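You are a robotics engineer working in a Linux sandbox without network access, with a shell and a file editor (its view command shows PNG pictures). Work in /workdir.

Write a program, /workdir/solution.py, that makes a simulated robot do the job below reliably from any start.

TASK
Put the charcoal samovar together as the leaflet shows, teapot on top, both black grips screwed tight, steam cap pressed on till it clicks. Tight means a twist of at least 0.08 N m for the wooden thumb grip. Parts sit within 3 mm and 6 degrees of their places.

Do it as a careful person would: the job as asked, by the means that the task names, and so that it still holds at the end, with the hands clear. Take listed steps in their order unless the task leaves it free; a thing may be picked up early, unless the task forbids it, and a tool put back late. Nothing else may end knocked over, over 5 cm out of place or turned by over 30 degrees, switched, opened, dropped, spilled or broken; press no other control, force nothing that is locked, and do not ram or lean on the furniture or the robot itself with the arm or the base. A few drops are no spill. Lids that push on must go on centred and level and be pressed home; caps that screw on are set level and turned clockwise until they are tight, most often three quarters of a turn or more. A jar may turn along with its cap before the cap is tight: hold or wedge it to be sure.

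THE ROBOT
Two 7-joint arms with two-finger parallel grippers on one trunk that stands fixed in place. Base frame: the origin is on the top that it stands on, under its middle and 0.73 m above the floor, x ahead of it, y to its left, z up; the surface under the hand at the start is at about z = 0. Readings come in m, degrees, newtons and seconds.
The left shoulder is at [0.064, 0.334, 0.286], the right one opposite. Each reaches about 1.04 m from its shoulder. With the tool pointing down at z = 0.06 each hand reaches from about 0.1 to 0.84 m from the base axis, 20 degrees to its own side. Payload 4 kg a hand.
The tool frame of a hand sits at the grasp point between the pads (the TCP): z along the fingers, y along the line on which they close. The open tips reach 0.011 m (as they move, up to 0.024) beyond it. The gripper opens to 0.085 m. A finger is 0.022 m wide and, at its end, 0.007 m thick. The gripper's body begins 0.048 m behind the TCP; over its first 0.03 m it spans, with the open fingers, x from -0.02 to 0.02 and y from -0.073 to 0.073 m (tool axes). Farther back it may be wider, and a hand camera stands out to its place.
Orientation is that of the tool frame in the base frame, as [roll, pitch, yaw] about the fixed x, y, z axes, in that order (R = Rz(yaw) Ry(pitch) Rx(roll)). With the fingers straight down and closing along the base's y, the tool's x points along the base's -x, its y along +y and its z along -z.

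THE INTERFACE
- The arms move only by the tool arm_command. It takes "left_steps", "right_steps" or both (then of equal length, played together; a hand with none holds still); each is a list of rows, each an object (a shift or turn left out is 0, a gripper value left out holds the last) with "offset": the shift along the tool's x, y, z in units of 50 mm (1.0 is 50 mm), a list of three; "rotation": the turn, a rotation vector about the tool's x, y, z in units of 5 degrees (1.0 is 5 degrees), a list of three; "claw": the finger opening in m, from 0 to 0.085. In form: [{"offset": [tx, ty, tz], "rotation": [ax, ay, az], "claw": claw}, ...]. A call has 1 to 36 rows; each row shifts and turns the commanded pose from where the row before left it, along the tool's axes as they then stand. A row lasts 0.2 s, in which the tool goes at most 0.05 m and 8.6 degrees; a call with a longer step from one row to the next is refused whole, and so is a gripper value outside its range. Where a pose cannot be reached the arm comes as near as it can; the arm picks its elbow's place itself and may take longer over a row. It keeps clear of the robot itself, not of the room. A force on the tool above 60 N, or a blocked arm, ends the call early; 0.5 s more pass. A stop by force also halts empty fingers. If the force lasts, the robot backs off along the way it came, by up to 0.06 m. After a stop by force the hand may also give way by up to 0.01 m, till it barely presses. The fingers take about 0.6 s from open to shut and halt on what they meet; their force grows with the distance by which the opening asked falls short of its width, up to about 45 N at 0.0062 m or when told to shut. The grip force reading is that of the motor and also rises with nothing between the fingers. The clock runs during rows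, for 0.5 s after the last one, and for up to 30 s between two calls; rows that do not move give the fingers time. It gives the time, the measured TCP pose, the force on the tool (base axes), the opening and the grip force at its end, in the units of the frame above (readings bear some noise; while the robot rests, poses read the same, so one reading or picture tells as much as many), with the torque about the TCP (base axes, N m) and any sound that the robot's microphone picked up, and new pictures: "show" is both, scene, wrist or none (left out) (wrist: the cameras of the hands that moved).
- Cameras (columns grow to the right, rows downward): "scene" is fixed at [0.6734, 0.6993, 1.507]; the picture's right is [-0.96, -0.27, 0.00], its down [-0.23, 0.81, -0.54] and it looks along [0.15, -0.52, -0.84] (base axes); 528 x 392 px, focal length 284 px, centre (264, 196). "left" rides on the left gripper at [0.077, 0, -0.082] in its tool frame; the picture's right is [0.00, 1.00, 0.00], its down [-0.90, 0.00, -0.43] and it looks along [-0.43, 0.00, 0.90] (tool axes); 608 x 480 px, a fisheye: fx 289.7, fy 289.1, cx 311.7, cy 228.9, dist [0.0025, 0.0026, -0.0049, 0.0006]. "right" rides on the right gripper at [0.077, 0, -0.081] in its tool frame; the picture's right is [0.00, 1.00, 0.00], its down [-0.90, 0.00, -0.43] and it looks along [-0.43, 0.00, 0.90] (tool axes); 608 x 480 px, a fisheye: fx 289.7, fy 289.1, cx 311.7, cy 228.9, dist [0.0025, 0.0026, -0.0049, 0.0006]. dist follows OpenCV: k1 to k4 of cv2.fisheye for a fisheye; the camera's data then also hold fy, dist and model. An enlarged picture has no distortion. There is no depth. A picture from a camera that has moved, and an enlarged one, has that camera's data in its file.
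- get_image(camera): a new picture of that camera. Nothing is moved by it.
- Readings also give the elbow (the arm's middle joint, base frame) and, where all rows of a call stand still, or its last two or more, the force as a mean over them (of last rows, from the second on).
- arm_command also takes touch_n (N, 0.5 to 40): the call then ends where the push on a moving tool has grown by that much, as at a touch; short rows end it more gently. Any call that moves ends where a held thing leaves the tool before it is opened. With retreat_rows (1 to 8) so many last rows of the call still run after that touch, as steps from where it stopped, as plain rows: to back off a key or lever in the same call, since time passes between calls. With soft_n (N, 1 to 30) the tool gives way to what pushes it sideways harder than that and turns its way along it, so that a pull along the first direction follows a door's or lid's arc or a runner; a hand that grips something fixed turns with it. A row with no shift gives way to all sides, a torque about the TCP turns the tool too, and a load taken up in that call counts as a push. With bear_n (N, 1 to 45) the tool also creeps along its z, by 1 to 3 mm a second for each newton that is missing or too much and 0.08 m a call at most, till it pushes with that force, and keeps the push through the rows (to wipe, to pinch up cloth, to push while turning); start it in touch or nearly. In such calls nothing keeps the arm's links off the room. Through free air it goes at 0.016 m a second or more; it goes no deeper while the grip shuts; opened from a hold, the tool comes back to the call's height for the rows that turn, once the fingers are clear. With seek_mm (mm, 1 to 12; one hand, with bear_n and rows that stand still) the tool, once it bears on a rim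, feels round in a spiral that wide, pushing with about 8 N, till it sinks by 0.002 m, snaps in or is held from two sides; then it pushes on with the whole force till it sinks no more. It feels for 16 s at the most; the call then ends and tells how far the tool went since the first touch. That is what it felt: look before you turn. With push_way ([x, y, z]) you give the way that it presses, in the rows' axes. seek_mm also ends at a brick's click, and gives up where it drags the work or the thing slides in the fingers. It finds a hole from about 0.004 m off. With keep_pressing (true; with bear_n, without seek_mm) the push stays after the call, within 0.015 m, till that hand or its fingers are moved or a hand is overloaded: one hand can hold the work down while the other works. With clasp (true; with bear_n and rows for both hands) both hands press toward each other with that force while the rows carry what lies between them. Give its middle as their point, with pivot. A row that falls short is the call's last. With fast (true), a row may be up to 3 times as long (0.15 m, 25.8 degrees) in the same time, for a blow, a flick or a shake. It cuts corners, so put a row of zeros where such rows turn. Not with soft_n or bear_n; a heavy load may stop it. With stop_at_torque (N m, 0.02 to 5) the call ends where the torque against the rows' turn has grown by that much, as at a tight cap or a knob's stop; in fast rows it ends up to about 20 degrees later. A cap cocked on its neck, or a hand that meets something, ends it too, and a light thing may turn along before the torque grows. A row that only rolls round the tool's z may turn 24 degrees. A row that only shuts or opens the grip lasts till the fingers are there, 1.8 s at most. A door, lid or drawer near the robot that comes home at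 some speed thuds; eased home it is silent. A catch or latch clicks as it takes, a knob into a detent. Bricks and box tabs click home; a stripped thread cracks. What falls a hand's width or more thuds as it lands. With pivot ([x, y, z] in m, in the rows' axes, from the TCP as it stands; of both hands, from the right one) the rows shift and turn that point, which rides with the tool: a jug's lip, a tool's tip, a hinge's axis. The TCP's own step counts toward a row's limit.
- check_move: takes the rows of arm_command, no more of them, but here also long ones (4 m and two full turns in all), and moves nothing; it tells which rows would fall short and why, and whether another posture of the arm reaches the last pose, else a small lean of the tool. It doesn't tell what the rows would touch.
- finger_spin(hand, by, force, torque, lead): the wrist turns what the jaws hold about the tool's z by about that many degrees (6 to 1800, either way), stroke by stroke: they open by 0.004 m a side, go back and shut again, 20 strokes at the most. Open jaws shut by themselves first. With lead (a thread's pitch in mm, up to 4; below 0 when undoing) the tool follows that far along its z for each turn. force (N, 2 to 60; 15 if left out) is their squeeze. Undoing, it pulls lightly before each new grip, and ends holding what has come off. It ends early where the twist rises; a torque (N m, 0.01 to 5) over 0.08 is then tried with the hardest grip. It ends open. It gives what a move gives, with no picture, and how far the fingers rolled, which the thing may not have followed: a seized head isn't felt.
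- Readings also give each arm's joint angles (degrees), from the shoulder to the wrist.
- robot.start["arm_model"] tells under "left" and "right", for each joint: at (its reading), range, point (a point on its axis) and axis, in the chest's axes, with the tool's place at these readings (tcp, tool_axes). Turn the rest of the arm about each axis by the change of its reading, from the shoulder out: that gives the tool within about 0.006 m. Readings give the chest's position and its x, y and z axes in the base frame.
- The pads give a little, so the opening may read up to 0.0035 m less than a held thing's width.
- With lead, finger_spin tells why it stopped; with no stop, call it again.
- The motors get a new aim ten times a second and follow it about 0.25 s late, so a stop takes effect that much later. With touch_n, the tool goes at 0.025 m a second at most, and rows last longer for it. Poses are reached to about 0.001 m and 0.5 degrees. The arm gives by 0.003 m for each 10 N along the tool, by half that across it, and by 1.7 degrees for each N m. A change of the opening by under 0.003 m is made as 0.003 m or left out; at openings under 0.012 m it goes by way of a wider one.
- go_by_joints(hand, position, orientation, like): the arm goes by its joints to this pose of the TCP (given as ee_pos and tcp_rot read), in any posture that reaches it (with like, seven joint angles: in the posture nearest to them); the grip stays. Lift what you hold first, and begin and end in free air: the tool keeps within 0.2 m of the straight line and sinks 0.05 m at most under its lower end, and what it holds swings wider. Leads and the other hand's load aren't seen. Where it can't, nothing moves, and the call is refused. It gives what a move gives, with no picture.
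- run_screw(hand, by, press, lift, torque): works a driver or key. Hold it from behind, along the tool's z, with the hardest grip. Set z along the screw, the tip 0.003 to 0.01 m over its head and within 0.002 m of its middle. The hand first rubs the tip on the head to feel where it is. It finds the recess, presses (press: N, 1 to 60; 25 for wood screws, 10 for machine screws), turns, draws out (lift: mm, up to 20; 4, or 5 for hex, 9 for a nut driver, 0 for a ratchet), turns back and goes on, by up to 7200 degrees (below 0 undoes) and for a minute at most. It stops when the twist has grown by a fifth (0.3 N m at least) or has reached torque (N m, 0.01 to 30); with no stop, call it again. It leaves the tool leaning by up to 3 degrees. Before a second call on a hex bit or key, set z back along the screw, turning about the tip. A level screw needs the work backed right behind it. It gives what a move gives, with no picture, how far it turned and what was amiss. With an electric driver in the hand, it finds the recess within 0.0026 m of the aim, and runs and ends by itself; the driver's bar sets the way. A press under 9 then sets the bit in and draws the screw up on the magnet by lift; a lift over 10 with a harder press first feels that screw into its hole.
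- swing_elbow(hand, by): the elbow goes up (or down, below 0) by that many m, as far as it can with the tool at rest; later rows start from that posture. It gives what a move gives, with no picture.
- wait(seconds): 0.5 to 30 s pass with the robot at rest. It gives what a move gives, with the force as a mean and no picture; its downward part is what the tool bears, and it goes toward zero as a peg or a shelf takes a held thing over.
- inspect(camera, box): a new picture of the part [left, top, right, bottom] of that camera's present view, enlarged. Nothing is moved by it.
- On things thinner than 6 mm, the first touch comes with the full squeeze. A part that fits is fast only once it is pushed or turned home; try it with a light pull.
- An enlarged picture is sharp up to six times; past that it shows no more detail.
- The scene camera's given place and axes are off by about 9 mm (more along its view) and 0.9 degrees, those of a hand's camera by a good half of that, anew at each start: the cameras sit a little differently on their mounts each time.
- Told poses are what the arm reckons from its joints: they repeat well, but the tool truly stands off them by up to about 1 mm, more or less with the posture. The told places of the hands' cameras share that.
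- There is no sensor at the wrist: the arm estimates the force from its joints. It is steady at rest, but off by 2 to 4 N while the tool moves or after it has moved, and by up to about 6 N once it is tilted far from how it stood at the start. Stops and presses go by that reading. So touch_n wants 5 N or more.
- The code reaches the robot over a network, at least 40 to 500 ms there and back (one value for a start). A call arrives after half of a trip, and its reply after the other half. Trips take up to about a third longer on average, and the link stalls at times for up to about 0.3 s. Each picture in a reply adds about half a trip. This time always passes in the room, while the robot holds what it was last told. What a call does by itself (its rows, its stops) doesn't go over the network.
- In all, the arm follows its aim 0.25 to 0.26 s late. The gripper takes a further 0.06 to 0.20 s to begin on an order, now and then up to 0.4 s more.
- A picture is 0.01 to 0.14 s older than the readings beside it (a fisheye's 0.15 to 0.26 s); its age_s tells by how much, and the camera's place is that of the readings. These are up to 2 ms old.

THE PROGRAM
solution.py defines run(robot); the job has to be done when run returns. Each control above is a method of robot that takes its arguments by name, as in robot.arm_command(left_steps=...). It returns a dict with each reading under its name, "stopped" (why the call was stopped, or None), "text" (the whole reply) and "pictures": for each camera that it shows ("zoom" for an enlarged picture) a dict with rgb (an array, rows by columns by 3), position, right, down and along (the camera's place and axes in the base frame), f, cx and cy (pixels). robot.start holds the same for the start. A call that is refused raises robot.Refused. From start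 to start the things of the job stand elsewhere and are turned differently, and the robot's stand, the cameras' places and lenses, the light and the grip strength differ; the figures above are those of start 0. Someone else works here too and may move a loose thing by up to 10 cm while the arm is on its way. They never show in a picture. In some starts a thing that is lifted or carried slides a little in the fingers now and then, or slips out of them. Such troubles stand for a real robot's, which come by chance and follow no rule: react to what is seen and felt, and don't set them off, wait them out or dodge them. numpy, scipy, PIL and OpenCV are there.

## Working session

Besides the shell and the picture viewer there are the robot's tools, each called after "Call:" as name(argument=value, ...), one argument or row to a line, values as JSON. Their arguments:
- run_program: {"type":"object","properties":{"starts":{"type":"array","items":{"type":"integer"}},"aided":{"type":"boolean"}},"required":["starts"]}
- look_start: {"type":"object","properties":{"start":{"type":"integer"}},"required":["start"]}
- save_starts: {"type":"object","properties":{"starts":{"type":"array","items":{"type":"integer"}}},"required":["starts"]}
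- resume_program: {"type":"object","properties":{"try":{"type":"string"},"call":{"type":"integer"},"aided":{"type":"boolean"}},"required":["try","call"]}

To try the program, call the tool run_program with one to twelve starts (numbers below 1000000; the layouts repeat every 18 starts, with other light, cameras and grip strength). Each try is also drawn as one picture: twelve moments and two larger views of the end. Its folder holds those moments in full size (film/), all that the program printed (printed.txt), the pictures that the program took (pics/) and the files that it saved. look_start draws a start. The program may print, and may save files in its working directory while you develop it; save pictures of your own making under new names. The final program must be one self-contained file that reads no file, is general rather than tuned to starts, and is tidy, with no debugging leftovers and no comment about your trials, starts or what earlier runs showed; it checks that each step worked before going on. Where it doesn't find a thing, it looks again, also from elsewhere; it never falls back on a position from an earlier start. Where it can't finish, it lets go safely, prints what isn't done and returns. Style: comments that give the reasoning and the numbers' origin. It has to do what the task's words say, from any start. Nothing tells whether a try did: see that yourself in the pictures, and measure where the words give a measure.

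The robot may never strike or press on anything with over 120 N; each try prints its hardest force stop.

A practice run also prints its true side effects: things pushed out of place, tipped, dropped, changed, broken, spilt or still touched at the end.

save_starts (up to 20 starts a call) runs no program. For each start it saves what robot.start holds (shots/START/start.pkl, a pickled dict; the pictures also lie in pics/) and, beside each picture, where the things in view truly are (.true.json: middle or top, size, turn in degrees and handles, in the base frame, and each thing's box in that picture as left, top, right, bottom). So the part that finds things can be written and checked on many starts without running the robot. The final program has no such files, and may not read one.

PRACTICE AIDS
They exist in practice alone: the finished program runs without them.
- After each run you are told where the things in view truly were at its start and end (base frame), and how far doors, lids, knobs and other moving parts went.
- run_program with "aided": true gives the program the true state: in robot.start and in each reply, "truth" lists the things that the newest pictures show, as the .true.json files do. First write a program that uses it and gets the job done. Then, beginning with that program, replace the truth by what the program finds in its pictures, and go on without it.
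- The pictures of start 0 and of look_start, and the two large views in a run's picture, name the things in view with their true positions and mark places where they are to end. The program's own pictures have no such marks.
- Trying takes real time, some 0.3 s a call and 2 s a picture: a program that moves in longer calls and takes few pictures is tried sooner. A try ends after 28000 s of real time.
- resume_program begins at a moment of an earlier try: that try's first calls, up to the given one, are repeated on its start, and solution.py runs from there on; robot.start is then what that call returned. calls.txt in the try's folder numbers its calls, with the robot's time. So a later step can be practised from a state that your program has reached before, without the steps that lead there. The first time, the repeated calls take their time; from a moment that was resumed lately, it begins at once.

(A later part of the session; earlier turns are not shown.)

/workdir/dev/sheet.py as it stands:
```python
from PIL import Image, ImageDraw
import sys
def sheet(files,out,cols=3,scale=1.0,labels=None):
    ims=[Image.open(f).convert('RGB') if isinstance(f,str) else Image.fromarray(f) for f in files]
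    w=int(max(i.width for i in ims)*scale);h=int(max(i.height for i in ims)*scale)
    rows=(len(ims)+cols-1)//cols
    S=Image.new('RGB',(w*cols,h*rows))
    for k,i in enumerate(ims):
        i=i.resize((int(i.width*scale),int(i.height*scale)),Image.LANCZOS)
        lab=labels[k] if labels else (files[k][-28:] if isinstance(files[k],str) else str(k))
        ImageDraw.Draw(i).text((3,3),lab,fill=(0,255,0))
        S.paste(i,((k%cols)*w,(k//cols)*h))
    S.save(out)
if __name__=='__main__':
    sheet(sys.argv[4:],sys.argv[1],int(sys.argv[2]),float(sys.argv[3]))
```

```bash
cd /workdir; cat dev/src/65_eyes.py dev/src/70_plan.py
```

```text
# ---------------------------------------------------------------- keeping track of things by sight

def spread(across, up, tilt, spin):
    """How far a thing may be off: in mm across and along its axis, in degrees of tilt and about its axis."""
    return np.array([across * MM, across * MM, up * MM, tilt * DEG, tilt * DEG, spin * DEG])


class Eyes(Scene):
    def aim(self, views, thing, pose):
        """Tells the views which things stand in the way of one that is looked for at pose."""
        middle = carry(pose, thing.shape.middle)
        placed = [(other, other.pose) for other in self.things(thing)]
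        placed += [(arm.load, arm.pose @ arm.held) for arm in self.arms if arm.load not in (None, thing)]
        for view in views:
            eye, view.blockers = view.camera[:3, 3], []
            for other, at in placed:
                centre = carry(at, other.shape.middle)
                nearest = eye + np.clip((centre - eye) @ (middle - eye) / np.sum((middle - eye) ** 2), 0, 1) * (middle - eye)
                if len(other.shape.bands) and np.linalg.norm(centre - nearest) < other.shape.radius + thing.shape.radius:
                    view.blockers.append((other.shape, inverse(view.camera) @ at))

    def refit(self, thing, views, pose, allowed, reach=0.0, pivot=None):
        """Fits a thing near pose. With reach, its place in the last view is first searched for that far around."""
        self.aim(views, thing, pose)
        pivot = pose @ shift(thing.shape.middle[2] * Z) if pivot is None else pivot
        x = np.zeros(6)
        for guess in search(thing.shape, views[-1], [pose], reach, 0.6 * MM, 1) if reach else ():
            x[:3] = (carry(guess, thing.shape.middle) - carry(pose, thing.shape.middle)) @ pivot[:3, :3]
        return fit(thing.shape, views, pose, allowed, COARSE + FINE, pivot, x)

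    def calibrate(self, arm):
        """Measures how the arm's camera sits on its mount, from four views of the open body."""
        body, views, seen = self.body, [], []
        top = carry(body.pose, 0.18 * Z)
        outward = heading(top - arm.shoulder)
        # Rolling the hand shows the mount's sideways error and tilt; shifting it shows the error in its roll.
        for roll, beside in ((-100, 0.04), (-10, -0.05), (10, 0.05), (100, -0.04)):
            yaw = outward + roll * DEG
            position = top + 0.12 * Z + beside * level(yaw + np.pi / 2)
            position -= max(0, apart(position, arm.shoulder) - 0.6) * level(outward)
            if self.reach(arm, tool_pose(position, yaw)):
                view = arm.look(top - 0.02 * Z, 0.125)
                match = self.refit(body, [view], body.pose, spread(15, 15, 1.5, 3), 30 * MM)
                if match.share > 0.5:
                    views.append(view)
                    seen.append(inverse(view.camera) @ match.pose)
        if len(views) < 3:
            raise Trouble(f"the {arm.side} camera does not make out the body")

        def place(x, view):
            return inverse(view.told @ nudge(x[6:])) @ body.pose @ nudge(x[:6])

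        marks = np.array([(0, 0, 200), (0, 70, 165), (70, -40, 165), (-70, -40, 165)]) * MM
        allowed = np.r_[spread(20, 0, 0, 5), spread(8, 12, 1, 1)]
        x = allowed * least_squares(lambda u: np.r_[u, np.ravel([
            carry(place(allowed * u, view), marks) - carry(pose, marks) for view, pose in zip(views, seen)]) / (0.3 * MM)],
            np.zeros(12)).x
        x = solve(body.shape, views, place, allowed, FINE, x)[0]
        arm.fix, body.pose = nudge(x[6:]), body.pose @ nudge(x[:6])

    def check(self, arm, thing, allowed, reach=6 * MM):
        """Looks at a thing from where the hand is. If it is still there, its pose is brought up to date."""
        view = arm.look(thing.middle, thing.shape.radius + 12 * MM)
        match = self.refit(thing, [view], thing.pose, allowed, reach)
        if match.share > 0.45:
            thing.pose = match.pose
        return match.share > 0.45

    def check_load(self, arm):
        """Measures how the part lies in the fingers: the pads fix it along y, but it may slide and tip between them."""
        part = arm.load
        pose = arm.pose @ arm.held
        view = arm.look(carry(pose, part.shape.middle), part.shape.radius + 8 * MM)
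        pivot = arm.pose @ shift((tip_reach(arm.opening) - 5 * MM) * Z)
        allowed = np.r_[np.array([2, 0.5, 1]) * MM, np.array([0.5, 3, 2]) * DEG]
        match = self.refit(part, [view], arm.pose @ arm.held, allowed, 5 * MM, pivot)
        if match.share < 0.35:
            raise Trouble("it is not seen in the fingers")
        arm.held = inverse(arm.pose) @ match.pose


# ---------------------------------------------------------------- choosing a grasp

HOVER = 60 * MM  # the hand looks from this far over its grasp: the tips then clear the tallest part by 40 mm
TAKE_SPARE, LEAVE_SPARE = 14 * MM, 8 * MM  # how much wider than the part the fingers come and go
MOST_LEAN = 63 * DEG  # beyond this the wrist would touch the table

Target = namedtuple("Target", "poses any_spin entry drop lean is_seat")
Plan = namedtuple("Plan", "cost arm grasp width target")


def grasp_table(part):
    """Ways to pinch a part: tool poses in its axes, widths, costs, and families that differ only on the pad."""
    lean, across, deep = (v.ravel() for v in np.meshgrid(np.arange(-170, 181, 10), np.arange(-9, 10, 3) * MM,
                                                         np.arange(-4, 14) * MM))
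    table = []
    for number, hold in enumerate(part.holds):
        width = hold.width * MM
        tip = tip_reach(width)
        line = np.outer(np.arange(hold.low + 0.25, hold.high, 0.5), Z * MM)
        tools = (shift(line.mean(0)) @ turn(np.outer(lean * DEG, Y)) @ DOWN
                 @ shift(np.column_stack([across, 0 * deep, deep - tip])))
        x, _, z = np.moveaxis(carry(inverse(tools), line), -1, 0)
        # bite is the length (mm) of the held stretch that lies on the pad; near the pad's edge it counts less.
        bite = 0.5 * np.clip(np.minimum(PAD_HALF - np.abs(x), tip - z) / (2.5 * MM), 0, 1).sum(1)
        room = [part.shape.distance(carry(hold.turns[0] @ tools, tip_points(width) + ahead * Z).reshape(-1, 3))
                .reshape(len(tools), -1).min(1) for ahead in (0, 1 * MM)]
        good = (bite >= min(2.5, 0.9 * (hold.high - hold.low))) & (room[0] > 1 * MM)
        cost = (5 / np.clip(bite, 1, 10) + 0.15 * (room[1] < 1 * MM) + 12 * np.abs(across) + 8 * np.abs(deep)
                + 1.5 * number)
        for k, spin in enumerate(hold.turns):
            table.append((spin @ tools[good], np.full(good.sum(), width), cost[good],
                          (number * 100 + k) * 1000 + lean[good]))
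    return [np.concatenate(column) for column in zip(*table)]


def lean_of(tools):
    return angle_between(tools[..., :3, 2], -Z)


def tools_at(target, grasps):
    """The tool's pose for each grasp (rows) as it lets go at each of the target's poses (columns)."""
    if target.any_spin:
        grasps = standing((0, 0, 0), np.pi / 2 - heading(grasps[:, :3, 1])) @ grasps
    return raised(target.poses, target.drop)[None] @ grasps[:, None]


class Planner(Eyes):
    def __init__(self, robot):
        super().__init__(robot)
        self.grasps = {part: grasp_table(part) for part in self.parts}
        self.refused = []  # (arm, pose) that the arm turned out not to reach

    def awkwardness(self, arm, tools, lift):
        """The cost of tool poses that the hand has to come down to from lift above."""
        cost = (arm.strain(tools) + arm.strain(raised(tools, lift))) / 2 + (lean_of(tools) / (35 * DEG)) ** 2
        for other, pose in self.refused:
            if other is arm:
                alike = np.abs((tools - pose) * (1, 1, 1, 8)).max((-1, -2)) < 0.35
                cost = np.where(alike, np.inf, cost)
        return cost

    def tightness(self, tool, width, spare, lift, part):
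        """The cost of how near the hand comes to other things on its way down to tool; infinite if it touches."""
        wide = min(width + spare, OPEN)
        points = np.concatenate([carry(tool, hand_points(width, 6)),
                                 *carry(raised(tool, np.linspace(0, lift, 4)), hand_points(wide, 6))])
        gap = self.gap(points, self.things(part))
        return np.inf if min(gap, self.height(points)) < 0.8 * MM else 4 * MM / (gap + 1 * MM)

    def placing(self, arm, part, grasp, width, target):
        """The best of the target's poses for this grasp, as its cost and the tool's pose."""
        tools = tools_at(target, grasp[None])[0]
        costs = self.awkwardness(arm, tools, target.entry + 15 * MM) + np.where(lean_of(tools) > target.lean, np.inf, 0)
        if arm.load:
            costs += 0.15 * np.linalg.norm(rotation_vector(inverse(arm.pose) @ tools), axis=1)
        best = np.inf, None
        for tried, k in enumerate(np.argsort(costs)[:24]):
            if costs[k] + 0.13 < best[0] and (arm.load or tried < 2 or best[1] is None):
                cost = costs[k] + self.tightness(tools[k], width, LEAVE_SPARE, target.entry + 15 * MM, part)
                best = min(best, (cost, tools[k]), key=lambda choice: choice[0])
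        return best

    def plan_for(self, part, target):
        """The best arm and grasp to take the part from where it is to the target, or None."""
        grasps, widths, costs, families = self.grasps[part]
        keep = np.flatnonzero(lean_of(part.pose @ grasps) < MOST_LEAN)
        at_goal = tools_at(target._replace(poses=target.poses[:1]), grasps[keep])[:, 0]
        fine = lean_of(at_goal) <= target.lean
        keep, at_goal = keep[fine], at_goal[fine]
        for width in np.unique(widths[keep]):
            these = widths[keep] == width
            lowest = np.minimum(*(self.height(carry(tools, tip_points(width)))
                                  for tools in (part.pose @ grasps[keep[these]], at_goal[these])))
            costs = costs.copy()
            costs[keep[these]] += np.where(lowest < 1.3 * MM, np.inf, 0.6 * MM / np.maximum(lowest, 1 * MM))
        keep = keep[np.argsort(costs[keep])]
        keep = keep[np.unique(families[keep], return_index=True)[1]]
        choices = []
        for arm in self.arms if len(keep) else ():
            taking = costs[keep] + self.awkwardness(arm, part.pose @ grasps[keep], HOVER)
            taking += 0.3 * np.linalg.norm(arm.pose[:3, 3] - part.pose[:3, 3])
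            leaving = self.awkwardness(arm, tools_at(target, grasps[keep]), target.entry + 15 * MM).min(1)
            choices += [(a + b, a, arm, g) for a, b, g in zip(taking, leaving, keep) if np.isfinite(a + b)]
        plans = []
        # The costly check of the whole hand goes to the likeliest choices only, until eight have passed it.
        for least, taking, arm, g in sorted(choices, key=lambda choice: choice[0])[:200]:
            if len(plans) == 8 or any(least + 0.3 > plan.cost for plan in plans):
                break
            hand = carry(grasps[g], hand_points(widths[g] + 3 * MM, 6))
            cost = taking + self.tightness(part.pose @ grasps[g], widths[g], TAKE_SPARE, HOVER, part)
            if np.isfinite(cost) and part.shape.distance(hand).min() > 0.3 * MM:
                cost += self.placing(arm, part, grasps[g], widths[g], target)[0]
                if np.isfinite(cost):
                    plans.append(Plan(cost, arm, grasps[g], widths[g], target))
        return min(plans, key=lambda plan: plan.cost, default=None)

    def seat_target(self, part):
        return Target(part.seats(), part.round, part.entry, part.drop, part.lean + 4 * DEG, True)

    def rest_target(self, part, lying=False):
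        """Free places on the board from which an arm can take the part to its seat with the tool upright."""
        grid = np.stack(np.meshgrid(np.arange(-0.4, 0.41, 0.02), np.arange(-0.11, 0.12, 0.02), [BOARD_TOP]), -1)
        spots = carry(self.board.pose, grid.reshape(-1, 3))
        ring = level(np.arange(12) * 30 * DEG)
        room = self.gap(spots[:, None] + np.concatenate([r * ring + h * Z for h in (0.015, 0.08, 0.13)
                                                         for r in (0.01, part.shape.radius + 0.02)]), self.things(part))
        seat = part.seats()[0, :3, 3] + (part.entry + 0.05) * Z
        ease = [sum(arm.strain(tool_pose(p, heading(p - arm.shoulder))) for p in (spots + 0.03 * Z, seat))
                for arm in self.arms]
        cost = np.minimum(np.min(ease, 0), 9) + 30 * MM / np.maximum(room, 0.1 * MM) + 2 * apart(spots, part.middle)
        chosen = []
        while len(chosen) < 5:
            chosen.append(spots[cost.argmin()])
            cost[apart(spots, chosen[-1]) < 0.07] += 9
        ways = turn(np.outer([1, -1], Y * 90 * DEG)) if lying else np.eye(4)[None]
        ways = ways @ shift(-part.shape.middle[2] * Z)
        ways = raised(ways, -carry(ways, part.shape.cloud)[..., 2].min(1))
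        poses = shift(np.array(chosen))[:, None, None] @ spins(12)[:, None] @ ways
        return Target(poses.reshape(-1, 4, 4), True, 30 * MM, 0, MOST_LEAN, False)

    def plan(self, part):
        """Straight to its seat if one grasp suits both ends; else stood on the board, or first laid on its side."""
        plan = self.plan_for(part, self.seat_target(part)) or self.plan_for(part, self.rest_target(part))
        if not plan and part.round and part.pose[2, 2] < -0.3:
            plan = self.plan_for(part, self.rest_target(part, lying=True))
        if not plan:
            raise Trouble("no grasp is within reach")
        return plan
```

```bash
cd /workdir; cat dev/src/80_task.py dev/truthscene.py dev/hooks.py dev/e4.py
```

```text
# ---------------------------------------------------------------- the job

TOUCH = 7  # N: the force reading is off by up to 4 N while the tool moves


class Job(Planner):
    def take(self, part):
        """Picks the part up, and returns the plan that the grasp was chosen for."""
        plan = self.plan(part)
        arm = plan.arm
        tool = part.pose @ plan.grasp
        if arm.opening < OPEN - 2 * MM:
            arm.fingers(OPEN)
        if not self.reach(arm, raised(tool, HOVER), [tool]):
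            self.refused.append((arm, tool))
            raise Trouble("the arm does not get there")
        upright = part.pose[2, 2] > np.cos(3 * DEG)
        if not self.check(arm, part, spread(3, 0.3, 0.3, 0 if part.round else 3) if upright else spread(3, 3, 3, 3)):
            raise Trouble("it is no longer where it was")
        tool = part.pose @ plan.grasp
        arm.fingers(plan.width + TAKE_SPARE)
        arm.slide(raised(tool, 18 * MM))
        if arm.slide(tool, 4 * MM, touch_n=10):
            arm.slide(raised(arm.pose, HOVER))
            raise Trouble("the fingers met something on the way down")
        arm.fingers(0)
        if not -4 * MM < arm.opening - plan.width < 2 * MM:
            self.let_go(arm, plan.width, HOVER)
            raise Trouble("the fingers did not close on it")
        arm.load, arm.held = part, inverse(arm.pose) @ part.pose
        arm.slide(raised(arm.pose, HOVER), 15 * MM)
        return plan

    def let_go(self, arm, width, lift):
        if arm.load:
            arm.load.pose = arm.pose @ arm.held
        arm.load = None
        arm.fingers(width + LEAVE_SPARE)
        arm.slide(raised(arm.pose, lift))
        arm.fingers(OPEN)

    def bring(self, arm, width, target):
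        """Carries the load to just over the target; returns the tool's pose for letting go there."""
        part, lift = arm.load, target.entry + 15 * MM
        tool = self.placing(arm, part, inverse(arm.held), width, target)[1]
        if tool is None or not self.reach(arm, raised(tool, lift), [tool]):
            raise Trouble("no way leads to its place")
        self.check_load(arm)
        if target.is_seat:
            if not self.check(arm, part.host, spread(1.5, 0.5, 0.3, 1)):
                raise Trouble(f"the {part.host.name} is no longer where it was")
            target = self.seat_target(part)
        tools = tools_at(target, inverse(arm.held)[None])[0]
        return tools[np.abs(tools - tool).sum((1, 2)).argmin()]

    def lower(self, arm, tool, entry, beyond):
        """Lowers the load until it touches, at most beyond the tool pose; returns how far above that it stopped."""
        arm.slide(raised(tool, entry + 3 * MM))
        arm.slide(raised(tool, -beyond), 1.5 * MM, touch_n=TOUCH)
        return arm.pose[2, 3] - tool[2, 3]
NAMES={'tap key':'tap key','ring cover':'ring cover','steam cap':'steam cap','chimney damper':'chimney damper','teapot crown':'teapot crown','brewing teapot':'brewing teapot','leaf infuser':'leaf infuser','teapot cover':'teapot cover'}
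def truth_pose(t,thing):
    yaw=t['yaw']*DEG; c=np.array(t['centre'])
    if t['name']=='charcoal samovar': return standing(c*[1,1,0]-0.03*level(yaw-np.pi/2)+[0,0,.012],yaw)
    if t['name']=='samovar board': return standing(c*[1,1,0],yaw)
    if t['name']=='samovar leaflet': return standing(c*[1,1,0]+0.0965*level(yaw-np.pi/2),yaw)
    T=standing(c,yaw)@turn(X*t['tilt']*DEG)@shift(-thing.shape.middle)
    if t['tilt']==0: T[2,3]=round(T[2,3]/.012)*.012
    return T
def seed(scene,truth):
    grips=[p for p in scene.parts if 'grip' in p.name]
    for t in truth:
        n=t['name']
        if n=='wooden thumb grip': th=grips.pop(0)
        else: th={'charcoal samovar':scene.body,'samovar board':scene.board,'samovar leaflet':scene.leaflet,**{p.name:p for p in scene.parts}}.get(n)
        if th: th.pose=truth_pose(t,th)


# ======== development hooks
import pickle, time, traceback
np.set_printoptions(precision=2, suppress=True, linewidth=200)
_N=[0]; _T0=time.process_time()
def draw(view,shape,pose,im=None,sp=6):
    im=view.rgb.copy() if im is None else im
    p,px,ac,l,o=view.outline(shape,inverse(view.camera)@pose,sp)
    if len(p):
        s,off=view.crossings(px,ac,3); g=(s*np.exp(-.5*off**2)).max(1)
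        for q,k in zip(px,g): cv2.circle(im,(int(q[0]*8),int(q[1]*8)),8,(0,255,0) if k>.4 else (255,0,255),-1,cv2.LINE_AA,3)
    return im
def keep(name,view,shape=None,pose=None,**extra):
    _N[0]+=1; n='%03d_%s'%(_N[0],name.replace(' ','_'))
    im=view.rgb if shape is None else draw(view,shape,pose)
    cv2.imwrite(n+'.jpg',im[...,::-1],[cv2.IMWRITE_JPEG_QUALITY,88])
    pickle.dump(dict(png=cv2.imencode('.png',view.rgb)[1],free=cv2.imencode('.png',view.free)[1],told=view.told,camera=view.camera,f=view.f,centre=view.centre,pose=pose,**extra),open(n+'.pkl','wb'))
    return n
def delta(a,b,shape=None):
    d=inverse(a)@b
    if shape is not None: m=shift(shape.middle[2]*Z); d=inverse(m)@d@m
    return '%s %s'%(np.round(d[:3,3]*1e3,1),np.round(rotation_vector(d)/DEG,1))
_refit=Eyes.refit
def refit(self,thing,views,pose,allowed,reach=0.0,pivot=None):
    m=_refit(self,thing,views,pose,allowed,reach,pivot)
    held=[(a.load.name,a.pose@a.held) for a in self.arms if a.load]
    n=keep(('held_' if pivot is not None else '')+thing.name,views[-1],thing.shape,m.pose,prior=pose,pivot=pivot,allowed=allowed,share=m.share,things=[(t.name,t.pose) for t in self.things()],held=held)
    d=delta(pose,m.pose,thing.shape) if pivot is None else delta(pivot,m.pose@inverse(pose)@pivot)
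    print('  %s share %.2f len %.0f d %s'%(n,m.share,m.length,d))
    return m
Eyes.refit=refit
_note=Arm.note
def note(self,reply):
    r=_note(self,reply)
    extra=[k+': '+str(v) for k,v in reply.items() if not k.startswith(('left_','right_','chest','left joints','right joints')) and k not in('time','text','stopped','pictures','truth','arm_model')]
    if r or extra: print('    t',reply['time'],self.side,'STOP',r,extra,'F',reply[self.side+'_ft_force'],'op',self.opening)
    return r
Arm.note=note
_plan=Planner.plan
def plan(self,part):
    p=_plan(self,part); T=part.pose@p.grasp
    print('t %.0f cpu %.0f PLAN %s %s cost %.2f w %.0f lean %.0f tip %s %s'%(max(a.reply['time'] for a in self.arms),time.process_time()-_T0,part.name,p.arm.side,p.cost,p.width*1e3,lean_of(T)/DEG,np.round(carry(p.grasp,[0,0,tip_reach(p.width)])*1e3),'seat' if p.target.is_seat else 'rest'))
    return p
Planner.plan=plan
def side_shot(J,arm,name,P,rad):
    keep(name,arm.look(P,rad))
def run(robot):
    J=Job(robot); seed(J,robot.start['truth'])
    for arm in J.arms:
        arm.follow(arm.curve(shift(arm.home[:3,3]*(1,.8,1))@frame(arm.pose[:3,:3]),500)); arm.unwind()
    for arm in J.arms:
        J.calibrate(arm); print(arm.side,'fix',delta(np.eye(4),arm.fix),'body',J.body.pose[:3,3]*1e3)
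    for part in J.parts:
        try:
            while True:
                plan=J.take(part); arm=plan.arm; tg=plan.target
                print('  opening %.1f'%(arm.opening*1e3))
                tool=J.bring(arm,plan.width,tg)
                h=J.lower(arm,tool,tg.entry,0 if tg.drop else 6*MM)
                print('  lowered: height %.1f'%(h*1e3),'lateral',(arm.pose[:2,3]-tool[:2,3])*1e3)
                if tg.is_seat and 'grip' in part.name:
                    for k in range(2):
                        z=arm.pose[2,3]
                        r=robot.finger_spin(hand=arm.side,by=1080,force=20,torque=0.12,lead=0.8); arm.note(r)
                        print('  spin dz %.1f'%((arm.pose[2,3]-z)*1e3),r['time'])
                        if 'twist' in r['text']: break
                J.let_go(arm,plan.width,HOVER)
                if tg.is_seat and part.name=='steam cap':
                    arm.fingers(0); top=carry(part.pose,17.5*MM*Z)
                    T=tool_pose(top+(tip_reach(0)+3*MM)*Z,lean_and_yaw(arm.pose)[1]); arm.slide(T)
                    arm.slide(raised(T,-15*MM),1*MM,touch_n=7); print('  touch cap top at',(arm.pose[2,3]-T[2,3])*1e3+3)
                    for f in (15,25,35,45):
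                        arm.command([{}]*8,bear_n=f); print('  bear',f,(arm.pose[2,3]-T[2,3])*1e3+3,arm.reply[arm.side+'_ft_force'])
                        if 'click' in arm.reply['text']: break
                    arm.slide(raised(T,45*MM)); arm.fingers(OPEN)
                if tg.is_seat:
                    part.pose=raised(part.pose,-tg.drop)
                    J.check(arm,part,spread(2,3,2,0 if part.round else 3))
                    print('  SEATED',delta(part.seats()[np.abs(part.seats()-part.pose).sum((1,2)).argmin()],part.pose))
                    break
                J.check(arm,part,spread(2,.3,.3,0))
        except Trouble as e:
            print('TROUBLE',part.name,e)
            for a in J.arms:
                if a.load: return
    for a in J.arms: J.go_home(a)
```

Call:
run_program(
  starts=[0],
  aided=true,
)

```text
start 0: the program ran to its end; ended at 558 s after 197 calls; force stops 0; side effects: none; picture: runs/011_start0/film.png
truly, at the start (base frame, m): charcoal samovar middle [0.456, -0.102, 0.112], turned 135.0 degrees; tap key middle [0.663, -0.082, 0.042], turned -48.0 degrees; ring cover middle [0.615, -0.321, 0.025], turned -44.0 degrees; chimney damper middle [0.732, -0.212, 0.025], turned -117.0 degrees; teapot crown middle [0.595, 0.001, 0.035], turned -75.0 degrees; brewing teapot middle [0.218, -0.003, 0.045], turned 83.0 degrees; leaf infuser middle [0.187, 0.269, 0.031], turned -49.0 degrees; teapot cover middle [0.367, 0.19, 0.027], turned -37.0 degrees; wooden thumb grip middle [0.617, -0.129, 0.025], turned -60.0 degrees; wooden thumb grip middle [0.7, -0.109, 0.025], turned -17.0 degrees; steam cap middle [0.67, -0.2, 0.021], turned -177.0 degrees; samovar leaflet middle [0.35, -0.463, 0.133], turned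 147.0 degrees; samovar board middle [0.48, -0.078, 0.018], turned 135.0 degrees
truly, at the end (base frame, m): charcoal samovar middle [0.456, -0.102, 0.112], turned 135.0 degrees; tap key middle [0.504, -0.054, 0.12], turned -43.0 degrees; ring cover middle [0.434, -0.124, 0.184], turned 127.0 degrees; chimney damper middle [0.434, -0.124, 0.217], turned -119.0 degrees; teapot crown middle [0.434, -0.124, 0.22], turned -74.0 degrees; brewing teapot middle [0.211, -0.011, 0.045], turned 80.0 degrees; leaf infuser middle [0.21, -0.01, 0.06], turned -55.0 degrees; teapot cover middle [0.211, -0.01, 0.086], turned -40.0 degrees; wooden thumb grip middle [0.467, -0.168, 0.196], turned -67.0 degrees; steam cap middle [0.72, -0.128, 0.021], turned -180.0 degrees; samovar leaflet middle [0.35, -0.463, 0.133], turned 147.0 degrees
[ 0.5 -0.3  0.1] [-0.   0.1  0. ]
  SEATED [-0.3 -0.1  0.2] [-0.   0.1 -0.2]
t 430 cpu 19 PLAN teapot crown right cost 0.98 w 58 lean 0 tip [-0. -0. 34.] seat
  030_teapot_crown share 0.73 len 3122 d [0.6 0.1 0.5] [ 0.1  0.1 -0. ]
  opening 58.1
  031_held_teapot_crown share 0.59 len 2357 d [ 0.3  0.  -0.1] [ 0.   0.1 -0. ]
  032_samovar_body share 0.69 len 319 d [0.  0.2 0.1] [0.  0.1 0. ]
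    t 457.8 right STOP stopped in row 20 (right hand): the force on the tool changed by as much as was asked; the commanded pose now lies on the row's line, as far along as the tool got ["stopped in row 20 (right hand): the force on the tool changed by as much as was asked; the commanded pose now lies on the row's line, as far along as the tool got"] F [0.2, -1.2, 1.3] op 0.0581
  lowered: height -0.7 lateral [0.3 0.4]
  033_teapot_crown share 0.65 len 2619 d [ 0.5 -0.5  0.2] [0.  0.2 0. ]
  SEATED [ 0.  -0.  -0.5] [0.1 0.3 0.3]
t 462 cpu 22 PLAN brewing teapot right cost 1.98 w 51 lean 0 tip [-0. -0. 61.] seat
  034_brewing_teapot share 0.72 len 2004 d [1.2 0.2 1.1] [-1.   0.3 -0.8]
TROUBLE brewing teapot the fingers did not close on it
t 482 cpu 23 PLAN leaf infuser right cost 4.11 w 51 lean 0 tip [-0. -0. 32.] seat
  035_leaf_infuser share 0.83 len 2532 d [-0.6 -0.   0.4] [-0.1  0.3 -0. ]
  opening 49.3
  036_held_leaf_infuser share 0.87 len 2437 d [ 0.3  0.9 -0.2] [-0.1  0.2 -0. ]
  037_brewing_teapot share 0.68 len 1220 d [-8.9  5.6 -0.1] [ 2.3 -0.4 -1.9]
  lowered: height 0.4 lateral [-1.27  0.61]
  038_leaf_infuser share 0.95 len 2005 d [ 0.4  0.  -3.3] [ 0.8 -0.9  0. ]
  SEATED [-0.7 -0.4 -3. ] [ 0.8 -0.8 -0.1]
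t 517 cpu 25 PLAN teapot cover right cost 1.38 w 14 lean 0 tip [ 0.  0. 18.] seat
  039_teapot_cover share 0.92 len 1946 d [0.2 0.1 0.6] [ 0.1  0.1 -0. ]
  opening 14.1
  040_held_teapot_cover share 0.82 len 1616 d [-0.3 -0.  -0.3] [-1.   0.1  0. ]
  041_leaf_infuser share 0.89 len 1066 d [ 0.4  0.  -0.1] [-0.2 -0.3  0. ]
    t 542.7 right STOP stopped in row 12 (right hand): the force on the tool changed by as much as was asked; the commanded pose now lies on the row's line, as far along as the tool got ["stopped in row 12 (right hand): the force on the tool changed by as much as was asked; the commanded pose now lies on the row's line, as far along as the tool got"] F [-0.7, -1.8, 1.0] op 0.0141
  lowered: height 0.2 lateral [0.3  0.59]
  042_teapot_cover share 0.81 len 1711 d [-0.1 -0.3 -0.1] [ 0.3 -0.2  0. ]
  SEATED [-0.3  0.4  0.1] [ 0.2 -0.1 -0.3]
```

```bash
cd /workdir; cut -c1-420 runs/011_start0/printed.txt; ls runs/011_start0 | head -120
```

```text
  001_samovar_body share 0.79 len 2346 d [ 7.4 -2.7 -6.3] [ 0.4 -0.1  0.2]
  002_samovar_body share 0.79 len 2390 d [ 5.4  8.7 -6.3] [0.1 0.1 0.6]
  003_samovar_body share 0.80 len 2709 d [ 2.  10.1 -6.5] [-0.1  0.2  0.4]
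  004_samovar_body share 0.79 len 2639 d [-7.9  4.1 -6.2] [-0.3 -0.2  0.5]
left fix [-7.7 -1.1 -7. ] [-0.3 -0.1  0.5] body [ 433.3  -124.38   12.  ]
  005_samovar_body share 0.82 len 2609 d [ 1.6  5.3 -4.6] [-0.1 -0.3  0.7]
  006_samovar_body share 0.81 len 2739 d [-5.9  2.7 -4.6] [0.2 0.  0.7]
  007_samovar_body share 0.79 len 2727 d [-6.6 -0.2 -4.6] [ 0.1 -0.   0.6]
  008_samovar_body share 0.81 len 2665 d [-1.4 -6.3 -4.9] [-0.2  0.1  0.7]
right fix [-4.9  2.9 -4.1] [ 0.2 -0.3  0.4] body [ 433.92 -124.65   12.  ]
t 68 cpu 6 PLAN tap key right cost 2.68 w 4 lean 0 tip [-0.  0. 47.] seat
  009_tap_key share 0.60 len 1534 d [ 0.4 -0.1  0. ] [ 0.  -0.4  0.2]
  opening 5.3
  010_held_tap_key share 0.39 len 536 d [-0.3 -1.5  0.2] [-1.9  1.1  1.9]
  011_samovar_body share 0.63 len 978 d [-0.  -0.   0.4] [-0.1 -0.  -0.1]
    t 96.5 right STOP stopped in row 22 (right hand): the force on the tool changed by as much as was asked; the commanded pose now lies on the row's line, as far along as the tool got ["stopped in row 22 (right hand): the force on the tool changed by as much as was asked; the commanded pose now lies on the row's line, as far along as the tool got"] F [0.1, -1.3, 0.3] op 0.0053
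  lowered: height -0.3 lateral [-0.49  0.11]
  012_tap_key share 0.65 len 990 d [ 0.4 -0.1  0.4] [0.1 0.4 1.9]
  SEATED [-0.1 -0.5  0.1] [-0.   0.3  2. ]
t 101 cpu 7 PLAN ring cover right cost 1.39 w 50 lean 0 tip [-0.  0. 14.] seat
  013_ring_cover share 0.82 len 2250 d [ 0.4 -0.1  1.1] [ 0.2  0.2 -0.2]
  opening 49.9
  014_held_ring_cover share 0.69 len 1660 d [ 0.4  1.  -0.1] [0.1 0.2 0.2]
  015_samovar_body share 0.82 len 323 d [-0.1  0.3 -0.1] [ 0.1  0.  -0.1]
    t 134.2 right STOP stopped in row 30 (right hand): the force on the tool changed by as much as was asked; the commanded pose now lies on the row's line, as far along as the tool got ["stopped in row 30 (right hand): the force on the tool changed by as much as was asked; the commanded pose now lies on the row's line, as far along as the tool got"] F [0.2, -0.8, -1.8] op 0.0499
  lowered: height -0.4 lateral [0.06 0.74]
  016_ring_cover share 0.76 len 1745 d [-0.4  0.1 -0.1] [ 0.1  0.1 -0.2]
  SEATED [ 0.  -0.4 -0.5] [0.1 0.1 0.1]
t 139 cpu 11 PLAN left thumb grip right cost 1.26 w 22 lean 0 tip [-0.  0. 10.] seat
  017_left_thumb_grip share 0.58 len 853 d [ 0.8 -0.3  0.5] [0.  1.7 0. ]
  opening 22.9
  018_held_left_thumb_grip share 0.61 len 920 d [-1.6  0.2  2. ] [ 0.   1.7 -0. ]
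  019_ring_cover share 0.72 len 1038 d [ 0.4 -0.2  0. ] [-0.  -0.3 -0. ]
    t 166.5 right STOP stopped in row 12 (right hand): the force on the tool changed by as much as was asked; the commanded pose now lies on the row's line, as far along as the tool got ["stopped in row 12 (right hand): the force on the tool changed by as much as was asked; the commanded pose now lies on the row's line, as far along as the tool got"] F [0.4, -0.3, 1.0] op 0.0229
  lowered: height 1.9 lateral [0.17 0.09]
    t 230.3 right STOP None ['fingers rolled: 850.0', 'strokes: 6'] F [-1.4, -1.1, 0.1] op 0.0343
  spin dz 1.4 230.3
    t 267.5 right STOP the twist at the wrist rose to the torque asked for ['fingers rolled: 226.0', 'strokes: 4'] F [-0.7, -0.9, -1.0] op 0.0343
  spin dz 0.9 267.5
  020_left_thumb_grip share 0.57 len 824 d [ 4.   0.  -2.1] [-1.6  2.7 -0. ]
  SEATED [-3.2 -3.3  2.1] [-0.1  1.9 -3.7]
t 273 cpu 13 PLAN right thumb grip right cost 1.28 w 22 lean 0 tip [-0. -0. 10.] seat
  021_right_thumb_grip share 0.59 len 859 d [ 0.8 -0.4  0.8] [-0.5  1.6 -0. ]
  opening 22.9
  022_held_right_thumb_grip share 0.64 len 966 d [-1.3 -0.1  2. ] [ 0.2  1.6 -0. ]
  023_ring_cover share 0.67 len 721 d [-0.7  0.6 -0.2] [ 0.1  0.1 -3. ]
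    t 298.0 right STOP stopped in row 11 (right hand): the force on the tool changed by as much as was asked; the commanded pose now lies on the row's line, as far along as the tool got ["stopped in row 11 (right hand): the force on the tool changed by as much as was asked; the commanded pose now lies on the row's line, as far along as the tool got"] F [-0.5, -1.1, -0.2] op 0.0229
  lowered: height 2.1 lateral [-0.32  0.36]
    t 362.9 right STOP None ['fingers rolled: 900.0', 'strokes: 6'] F [-0.7, 0.5, 0.5] op 0.0343
  spin dz -0.1 362.9
    t 389.7 right STOP the twist at the wrist rose to the torque asked for ['fingers rolled: 144.0', 'strokes: 3'] F [-0.4, -0.5, -0.8] op 0.0343
  spin dz 0.9 389.7
  024_right_thumb_grip share 0.58 len 827 d [-0.1 -0.1 -1.2] [0.4 3.6 0. ]
  SEATED [-6.6 -0.9  1.7] [-0.8  2.  -2.9]
t 395 cpu 16 PLAN steam cap right cost 2.14 w 16 lean 0 tip [0. 0. 3.] seat
  025_steam_cap share 0.01 len 10 d [ 5.4 -3.4 -0. ] [-0.1  0.   0. ]
TROUBLE steam cap it is no longer where it was
t 401 cpu 17 PLAN chimney damper right cost 1.45 w 14 lean 0 tip [-0. -0. 14.] seat
  026_chimney_damper share 0.88 len 1971 d [0.6 0.3 0.6] [0.  0.1 0. ]
  opening 14.1
  027_held_chimney_damper share 0.81 len 1697 d [-0.  -0.2 -0.1] [ 0.3  0.  -0. ]
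  028_samovar_body share 0.70 len 371 d [ 0.3 -0.6 -0.1] [-0.  -0.2  0.4]
    t 425.8 right STOP stopped in row 13 (right hand): the force on the tool changed by as much as was asked; the commanded pose now lies on the row's line, as far along as the tool got ["stopped in row 13 (right hand): the force on the tool changed by as much as was asked; the commanded pose now lies on the row's line, as far along as the tool got"] F [0.6, -1.0, 0.5] op 0.0141
  lowered: height 0.0 lateral [0.54 0.58]
  029_chimney_damper share 0.77 len 1726 d [ 0.5 -0.3  0.1] [-0.   0.1  0. ]
  SEATED [-0.3 -0.1  0.2] [-0.   0.1 -0.2]
t 430 cpu 19 PLAN teapot crown right cost 0.98 w 58 lean 0 tip [-0. -0. 34.] seat
  030_teapot_crown share 0.73 len 3122 d [0.6 0.1 0.5] [ 0.1  0.1 -0. ]
  opening 58.1
  031_held_teapot_crown share 0.59 len 2357 d [ 0.3  0.  -0.1] [ 0.   0.1 -0. ]
  032_samovar_body share 0.69 len 319 d [0.  0.2 0.1] [0.  0.1 0. ]
    t 457.8 right STOP stopped in row 20 (right hand): the force on the tool changed by as much as was asked; the commanded pose now lies on the row's line, as far along as the tool got ["stopped in row 20 (right hand): the force on the tool changed by as much as was asked; the commanded pose now lies on the row's line, as far along as the tool got"] F [0.2, -1.2, 1.3] op 0.0581
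  lowered: height -0.7 lateral [0.3 0.4]
  033_teapot_crown share 0.65 len 2619 d [ 0.5 -0.5  0.2] [0.  0.2 0. ]
  SEATED [ 0.  -0.  -0.5] [0.1 0.3 0.3]
t 462 cpu 22 PLAN brewing teapot right cost 1.98 w 51 lean 0 tip [-0. -0. 61.] seat
  034_brewing_teapot share 0.72 len 2004 d [1.2 0.2 1.1] [-1.   0.3 -0.8]
TROUBLE brewing teapot the fingers did not close on it
t 482 cpu 23 PLAN leaf infuser right cost 4.11 w 51 lean 0 tip [-0. -0. 32.] seat
  035_leaf_infuser share 0.83 len 2532 d [-0.6 -0.   0.4] [-0.1  0.3 -0. ]
  opening 49.3
  036_held_leaf_infuser share 0.87 len 2437 d [ 0.3  0.9 -0.2] [-0.1  0.2 -0. ]
  037_brewing_teapot share 0.68 len 1220 d [-8.9  5.6 -0.1] [ 2.3 -0.4 -1.9]
  lowered: height 0.4 lateral [-1.27  0.61]
  038_leaf_infuser share 0.95 len 2005 d [ 0.4  0.  -3.3] [ 0.8 -0.9  0. ]
  SEATED [-0.7 -0.4 -3. ] [ 0.8 -0.8 -0.1]
t 517 cpu 25 PLAN teapot cover right cost 1.38 w 14 lean 0 tip [ 0.  0. 18.] seat
  039_teapot_cover share 0.92 len 1946 d [0.2 0.1 0.6] [ 0.1  0.1 -0. ]
  opening 14.1
  040_held_teapot_cover share 0.82 len 1616 d [-0.3 -0.  -0.3] [-1.   0.1  0. ]
  041_leaf_infuser share 0.89 len 1066 d [ 0.4  0.  -0.1] [-0.2 -0.3  0. ]
    t 542.7 right STOP stopped in row 12 (right hand): the force on the tool changed by as much as was asked; the commanded pose now lies on the row's line, as far along as the tool got ["stopped in row 12 (right hand): the force on the tool changed by as much as was asked; the commanded pose now lies on the row's line, as far along as the tool got"] F [-0.7, -1.8, 1.0] op 0.0141
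  lowered: height 0.2 lateral [0.3  0.59]
  042_teapot_cover share 0.81 len 1711 d [-0.1 -0.3 -0.1] [ 0.3 -0.2  0. ]
  SEATED [-0.3  0.4  0.1] [ 0.2 -0.1 -0.3]
001_samovar_body.jpg
001_samovar_body.pkl
002_samovar_body.jpg
002_samovar_body.pkl
003_samovar_body.jpg
003_samovar_body.pkl
004_samovar_body.jpg
004_samovar_body.pkl
005_samovar_body.jpg
005_samovar_body.pkl
006_samovar_body.jpg
006_samovar_body.pkl
007_samovar_body.jpg
007_samovar_body.pkl
008_samovar_body.jpg
008_samovar_body.pkl
009_tap_key.jpg
009_tap_key.pkl
010_held_tap_key.jpg
010_held_tap_key.pkl
011_samovar_body.jpg
011_samovar_body.pkl
012_tap_key.jpg
012_tap_key.pkl
013_ring_cover.jpg
013_ring_cover.pkl
014_held_ring_cover.jpg
014_held_ring_cover.pkl
015_samovar_body.jpg
015_samovar_body.pkl
016_ring_cover.jpg
016_ring_cover.pkl
017_left_thumb_grip.jpg
017_left_thumb_grip.pkl
018_held_left_thumb_grip.jpg
018_held_left_thumb_grip.pkl
019_ring_cover.jpg
019_ring_cover.pkl
020_left_thumb_grip.jpg
020_left_thumb_grip.pkl
021_right_thumb_grip.jpg
021_right_thumb_grip.pkl
022_held_right_thumb_grip.jpg
022_held_right_thumb_grip.pkl
023_ring_cover.jpg
023_ring_cover.pkl
024_right_thumb_grip.jpg
024_right_thumb_grip.pkl
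025_steam_cap.jpg
025_steam_cap.pkl
026_chimney_damper.jpg
026_chimney_damper.pkl
027_held_chimney_damper.jpg
027_held_chimney_damper.pkl
028_samovar_body.jpg
028_samovar_body.pkl
029_chimney_damper.jpg
029_chimney_damper.pkl
030_teapot_crown.jpg
030_teapot_crown.pkl
031_held_teapot_crown.jpg
031_held_teapot_crown.pkl
032_samovar_body.jpg
032_samovar_body.pkl
033_teapot_crown.jpg
033_teapot_crown.pkl
034_brewing_teapot.jpg
034_brewing_teapot.pkl
035_leaf_infuser.jpg
035_leaf_infuser.pkl
036_held_leaf_infuser.jpg
036_held_leaf_infuser.pkl
037_brewing_teapot.jpg
037_brewing_teapot.pkl
038_leaf_infuser.jpg
038_leaf_infuser.pkl
039_teapot_cover.jpg
039_teapot_cover.pkl
040_held_teapot_cover.jpg
040_held_teapot_cover.pkl
041_leaf_infuser.jpg
041_leaf_infuser.pkl
042_teapot_cover.jpg
042_teapot_cover.pkl
calls.txt
film
film.png
pics
printed.txt
solution.py
```

View /workdir/runs/011_start0/film.png

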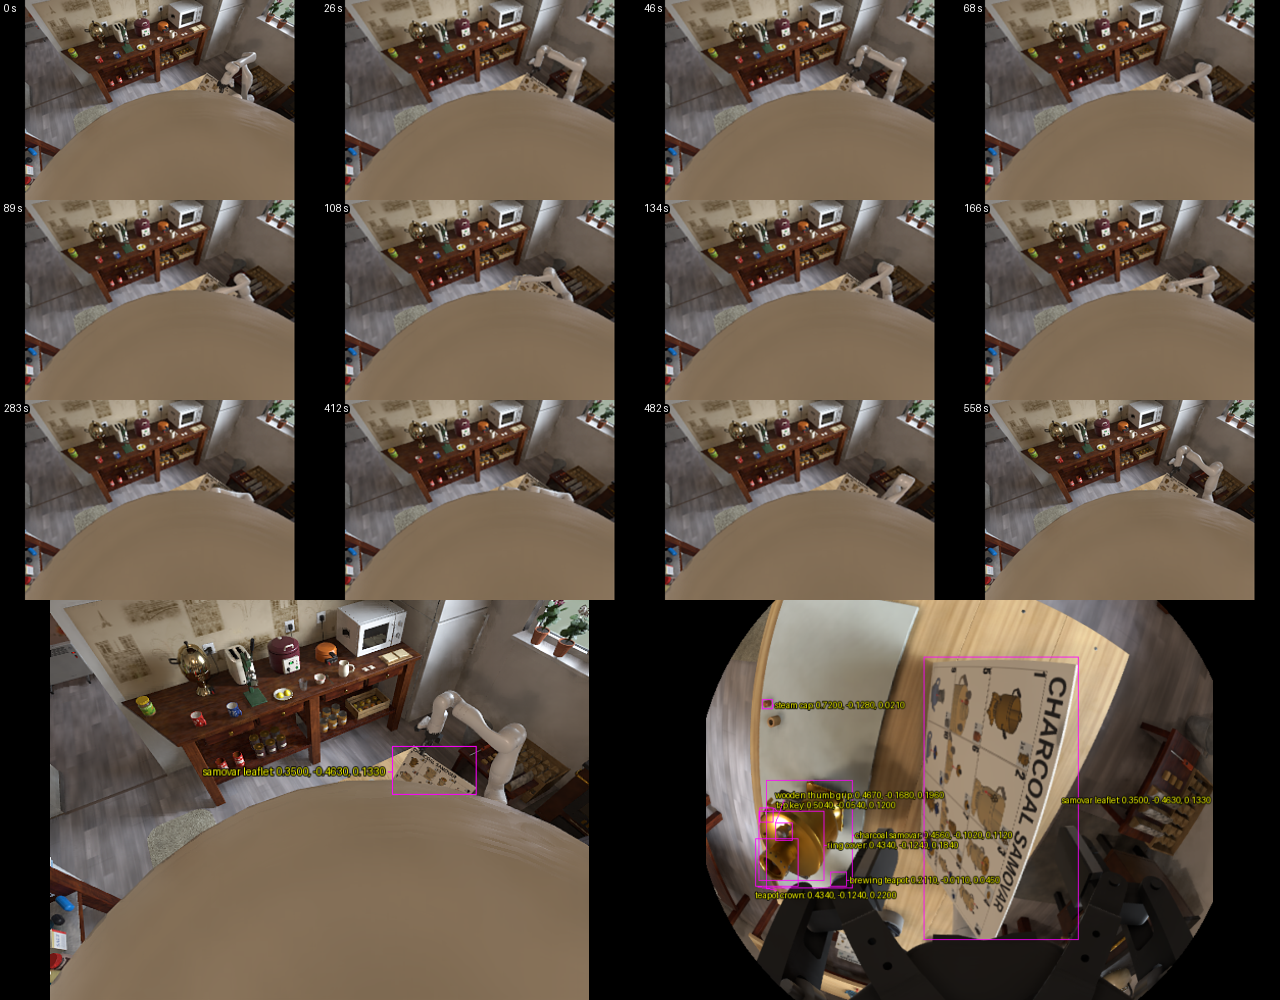

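```bash
cd /workdir; cut -c1-330 runs/011_start0/calls.txt | sed -n '1,3p;66,100p;140,165p'; ls runs/011_start0/pics | head; cd runs/011_start0; python ../../dev/sheet.py ../../viz/a.png 4 0.6 010*.jpg 018*.jpg 020*.jpg 023*.jpg 024*.jpg 034*.jpg 037*.jpg 038*.jpg
```

```text
1 6.4 s arm_command
2 16.0 s go_by_joints
3 18.3 s arm_command
66 139.4 s inspect
67 140.8 s check_move
68 146.8 s arm_command
69 147.0 s inspect
70 148.7 s arm_command
71 150.8 s arm_command
72 153.3 s arm_command
73 154.4 s arm_command
74 156.9 s arm_command
75 157.9 s check_move
76 160.6 s arm_command
77 160.8 s inspect
78 161.3 s inspect
79 163.4 s arm_command
80 166.5 s arm_command
81 230.3 s finger_spin
82 267.5 s finger_spin
83 268.9 s arm_command
84 271.2 s arm_command
85 272.7 s arm_command
86 272.9 s inspect
87 273.7 s check_move
88 276.8 s arm_command
89 277.0 s inspect
90 278.8 s arm_command
91 280.9 s arm_command
92 283.4 s arm_command
93 284.7 s arm_command
94 287.2 s arm_command
95 288.7 s check_move
96 292.2 s arm_command
97 292.4 s inspect
98 293.0 s inspect
99 295.1 s arm_command
100 298.0 s arm_command
140 453.1 s arm_command
141 457.8 s arm_command
142 458.9 s arm_command
143 461.0 s arm_command
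144 462.1 s arm_command
145 462.3 s inspect
146 463.2 s check_move
147 468.9 s arm_command
148 469.1 s inspect
149 470.8 s arm_command
150 472.9 s arm_command
151 475.4 s arm_command
152 477.0 s arm_command
153 478.8 s arm_command
154 480.9 s arm_command
155 482.1 s arm_command
156 482.6 s check_move
157 488.1 s arm_command
158 488.3 s inspect
159 490.1 s arm_command
160 492.2 s arm_command
161 494.7 s arm_command
162 496.5 s arm_command
163 499.0 s arm_command
164 499.5 s check_move
165 502.6 s arm_command
000_left.json
000_left.png
000_right.json
000_right.png
000_scene.json
000_scene.png
011_zoom.json
011_zoom.png
014_zoom.json
014_zoom.png
```

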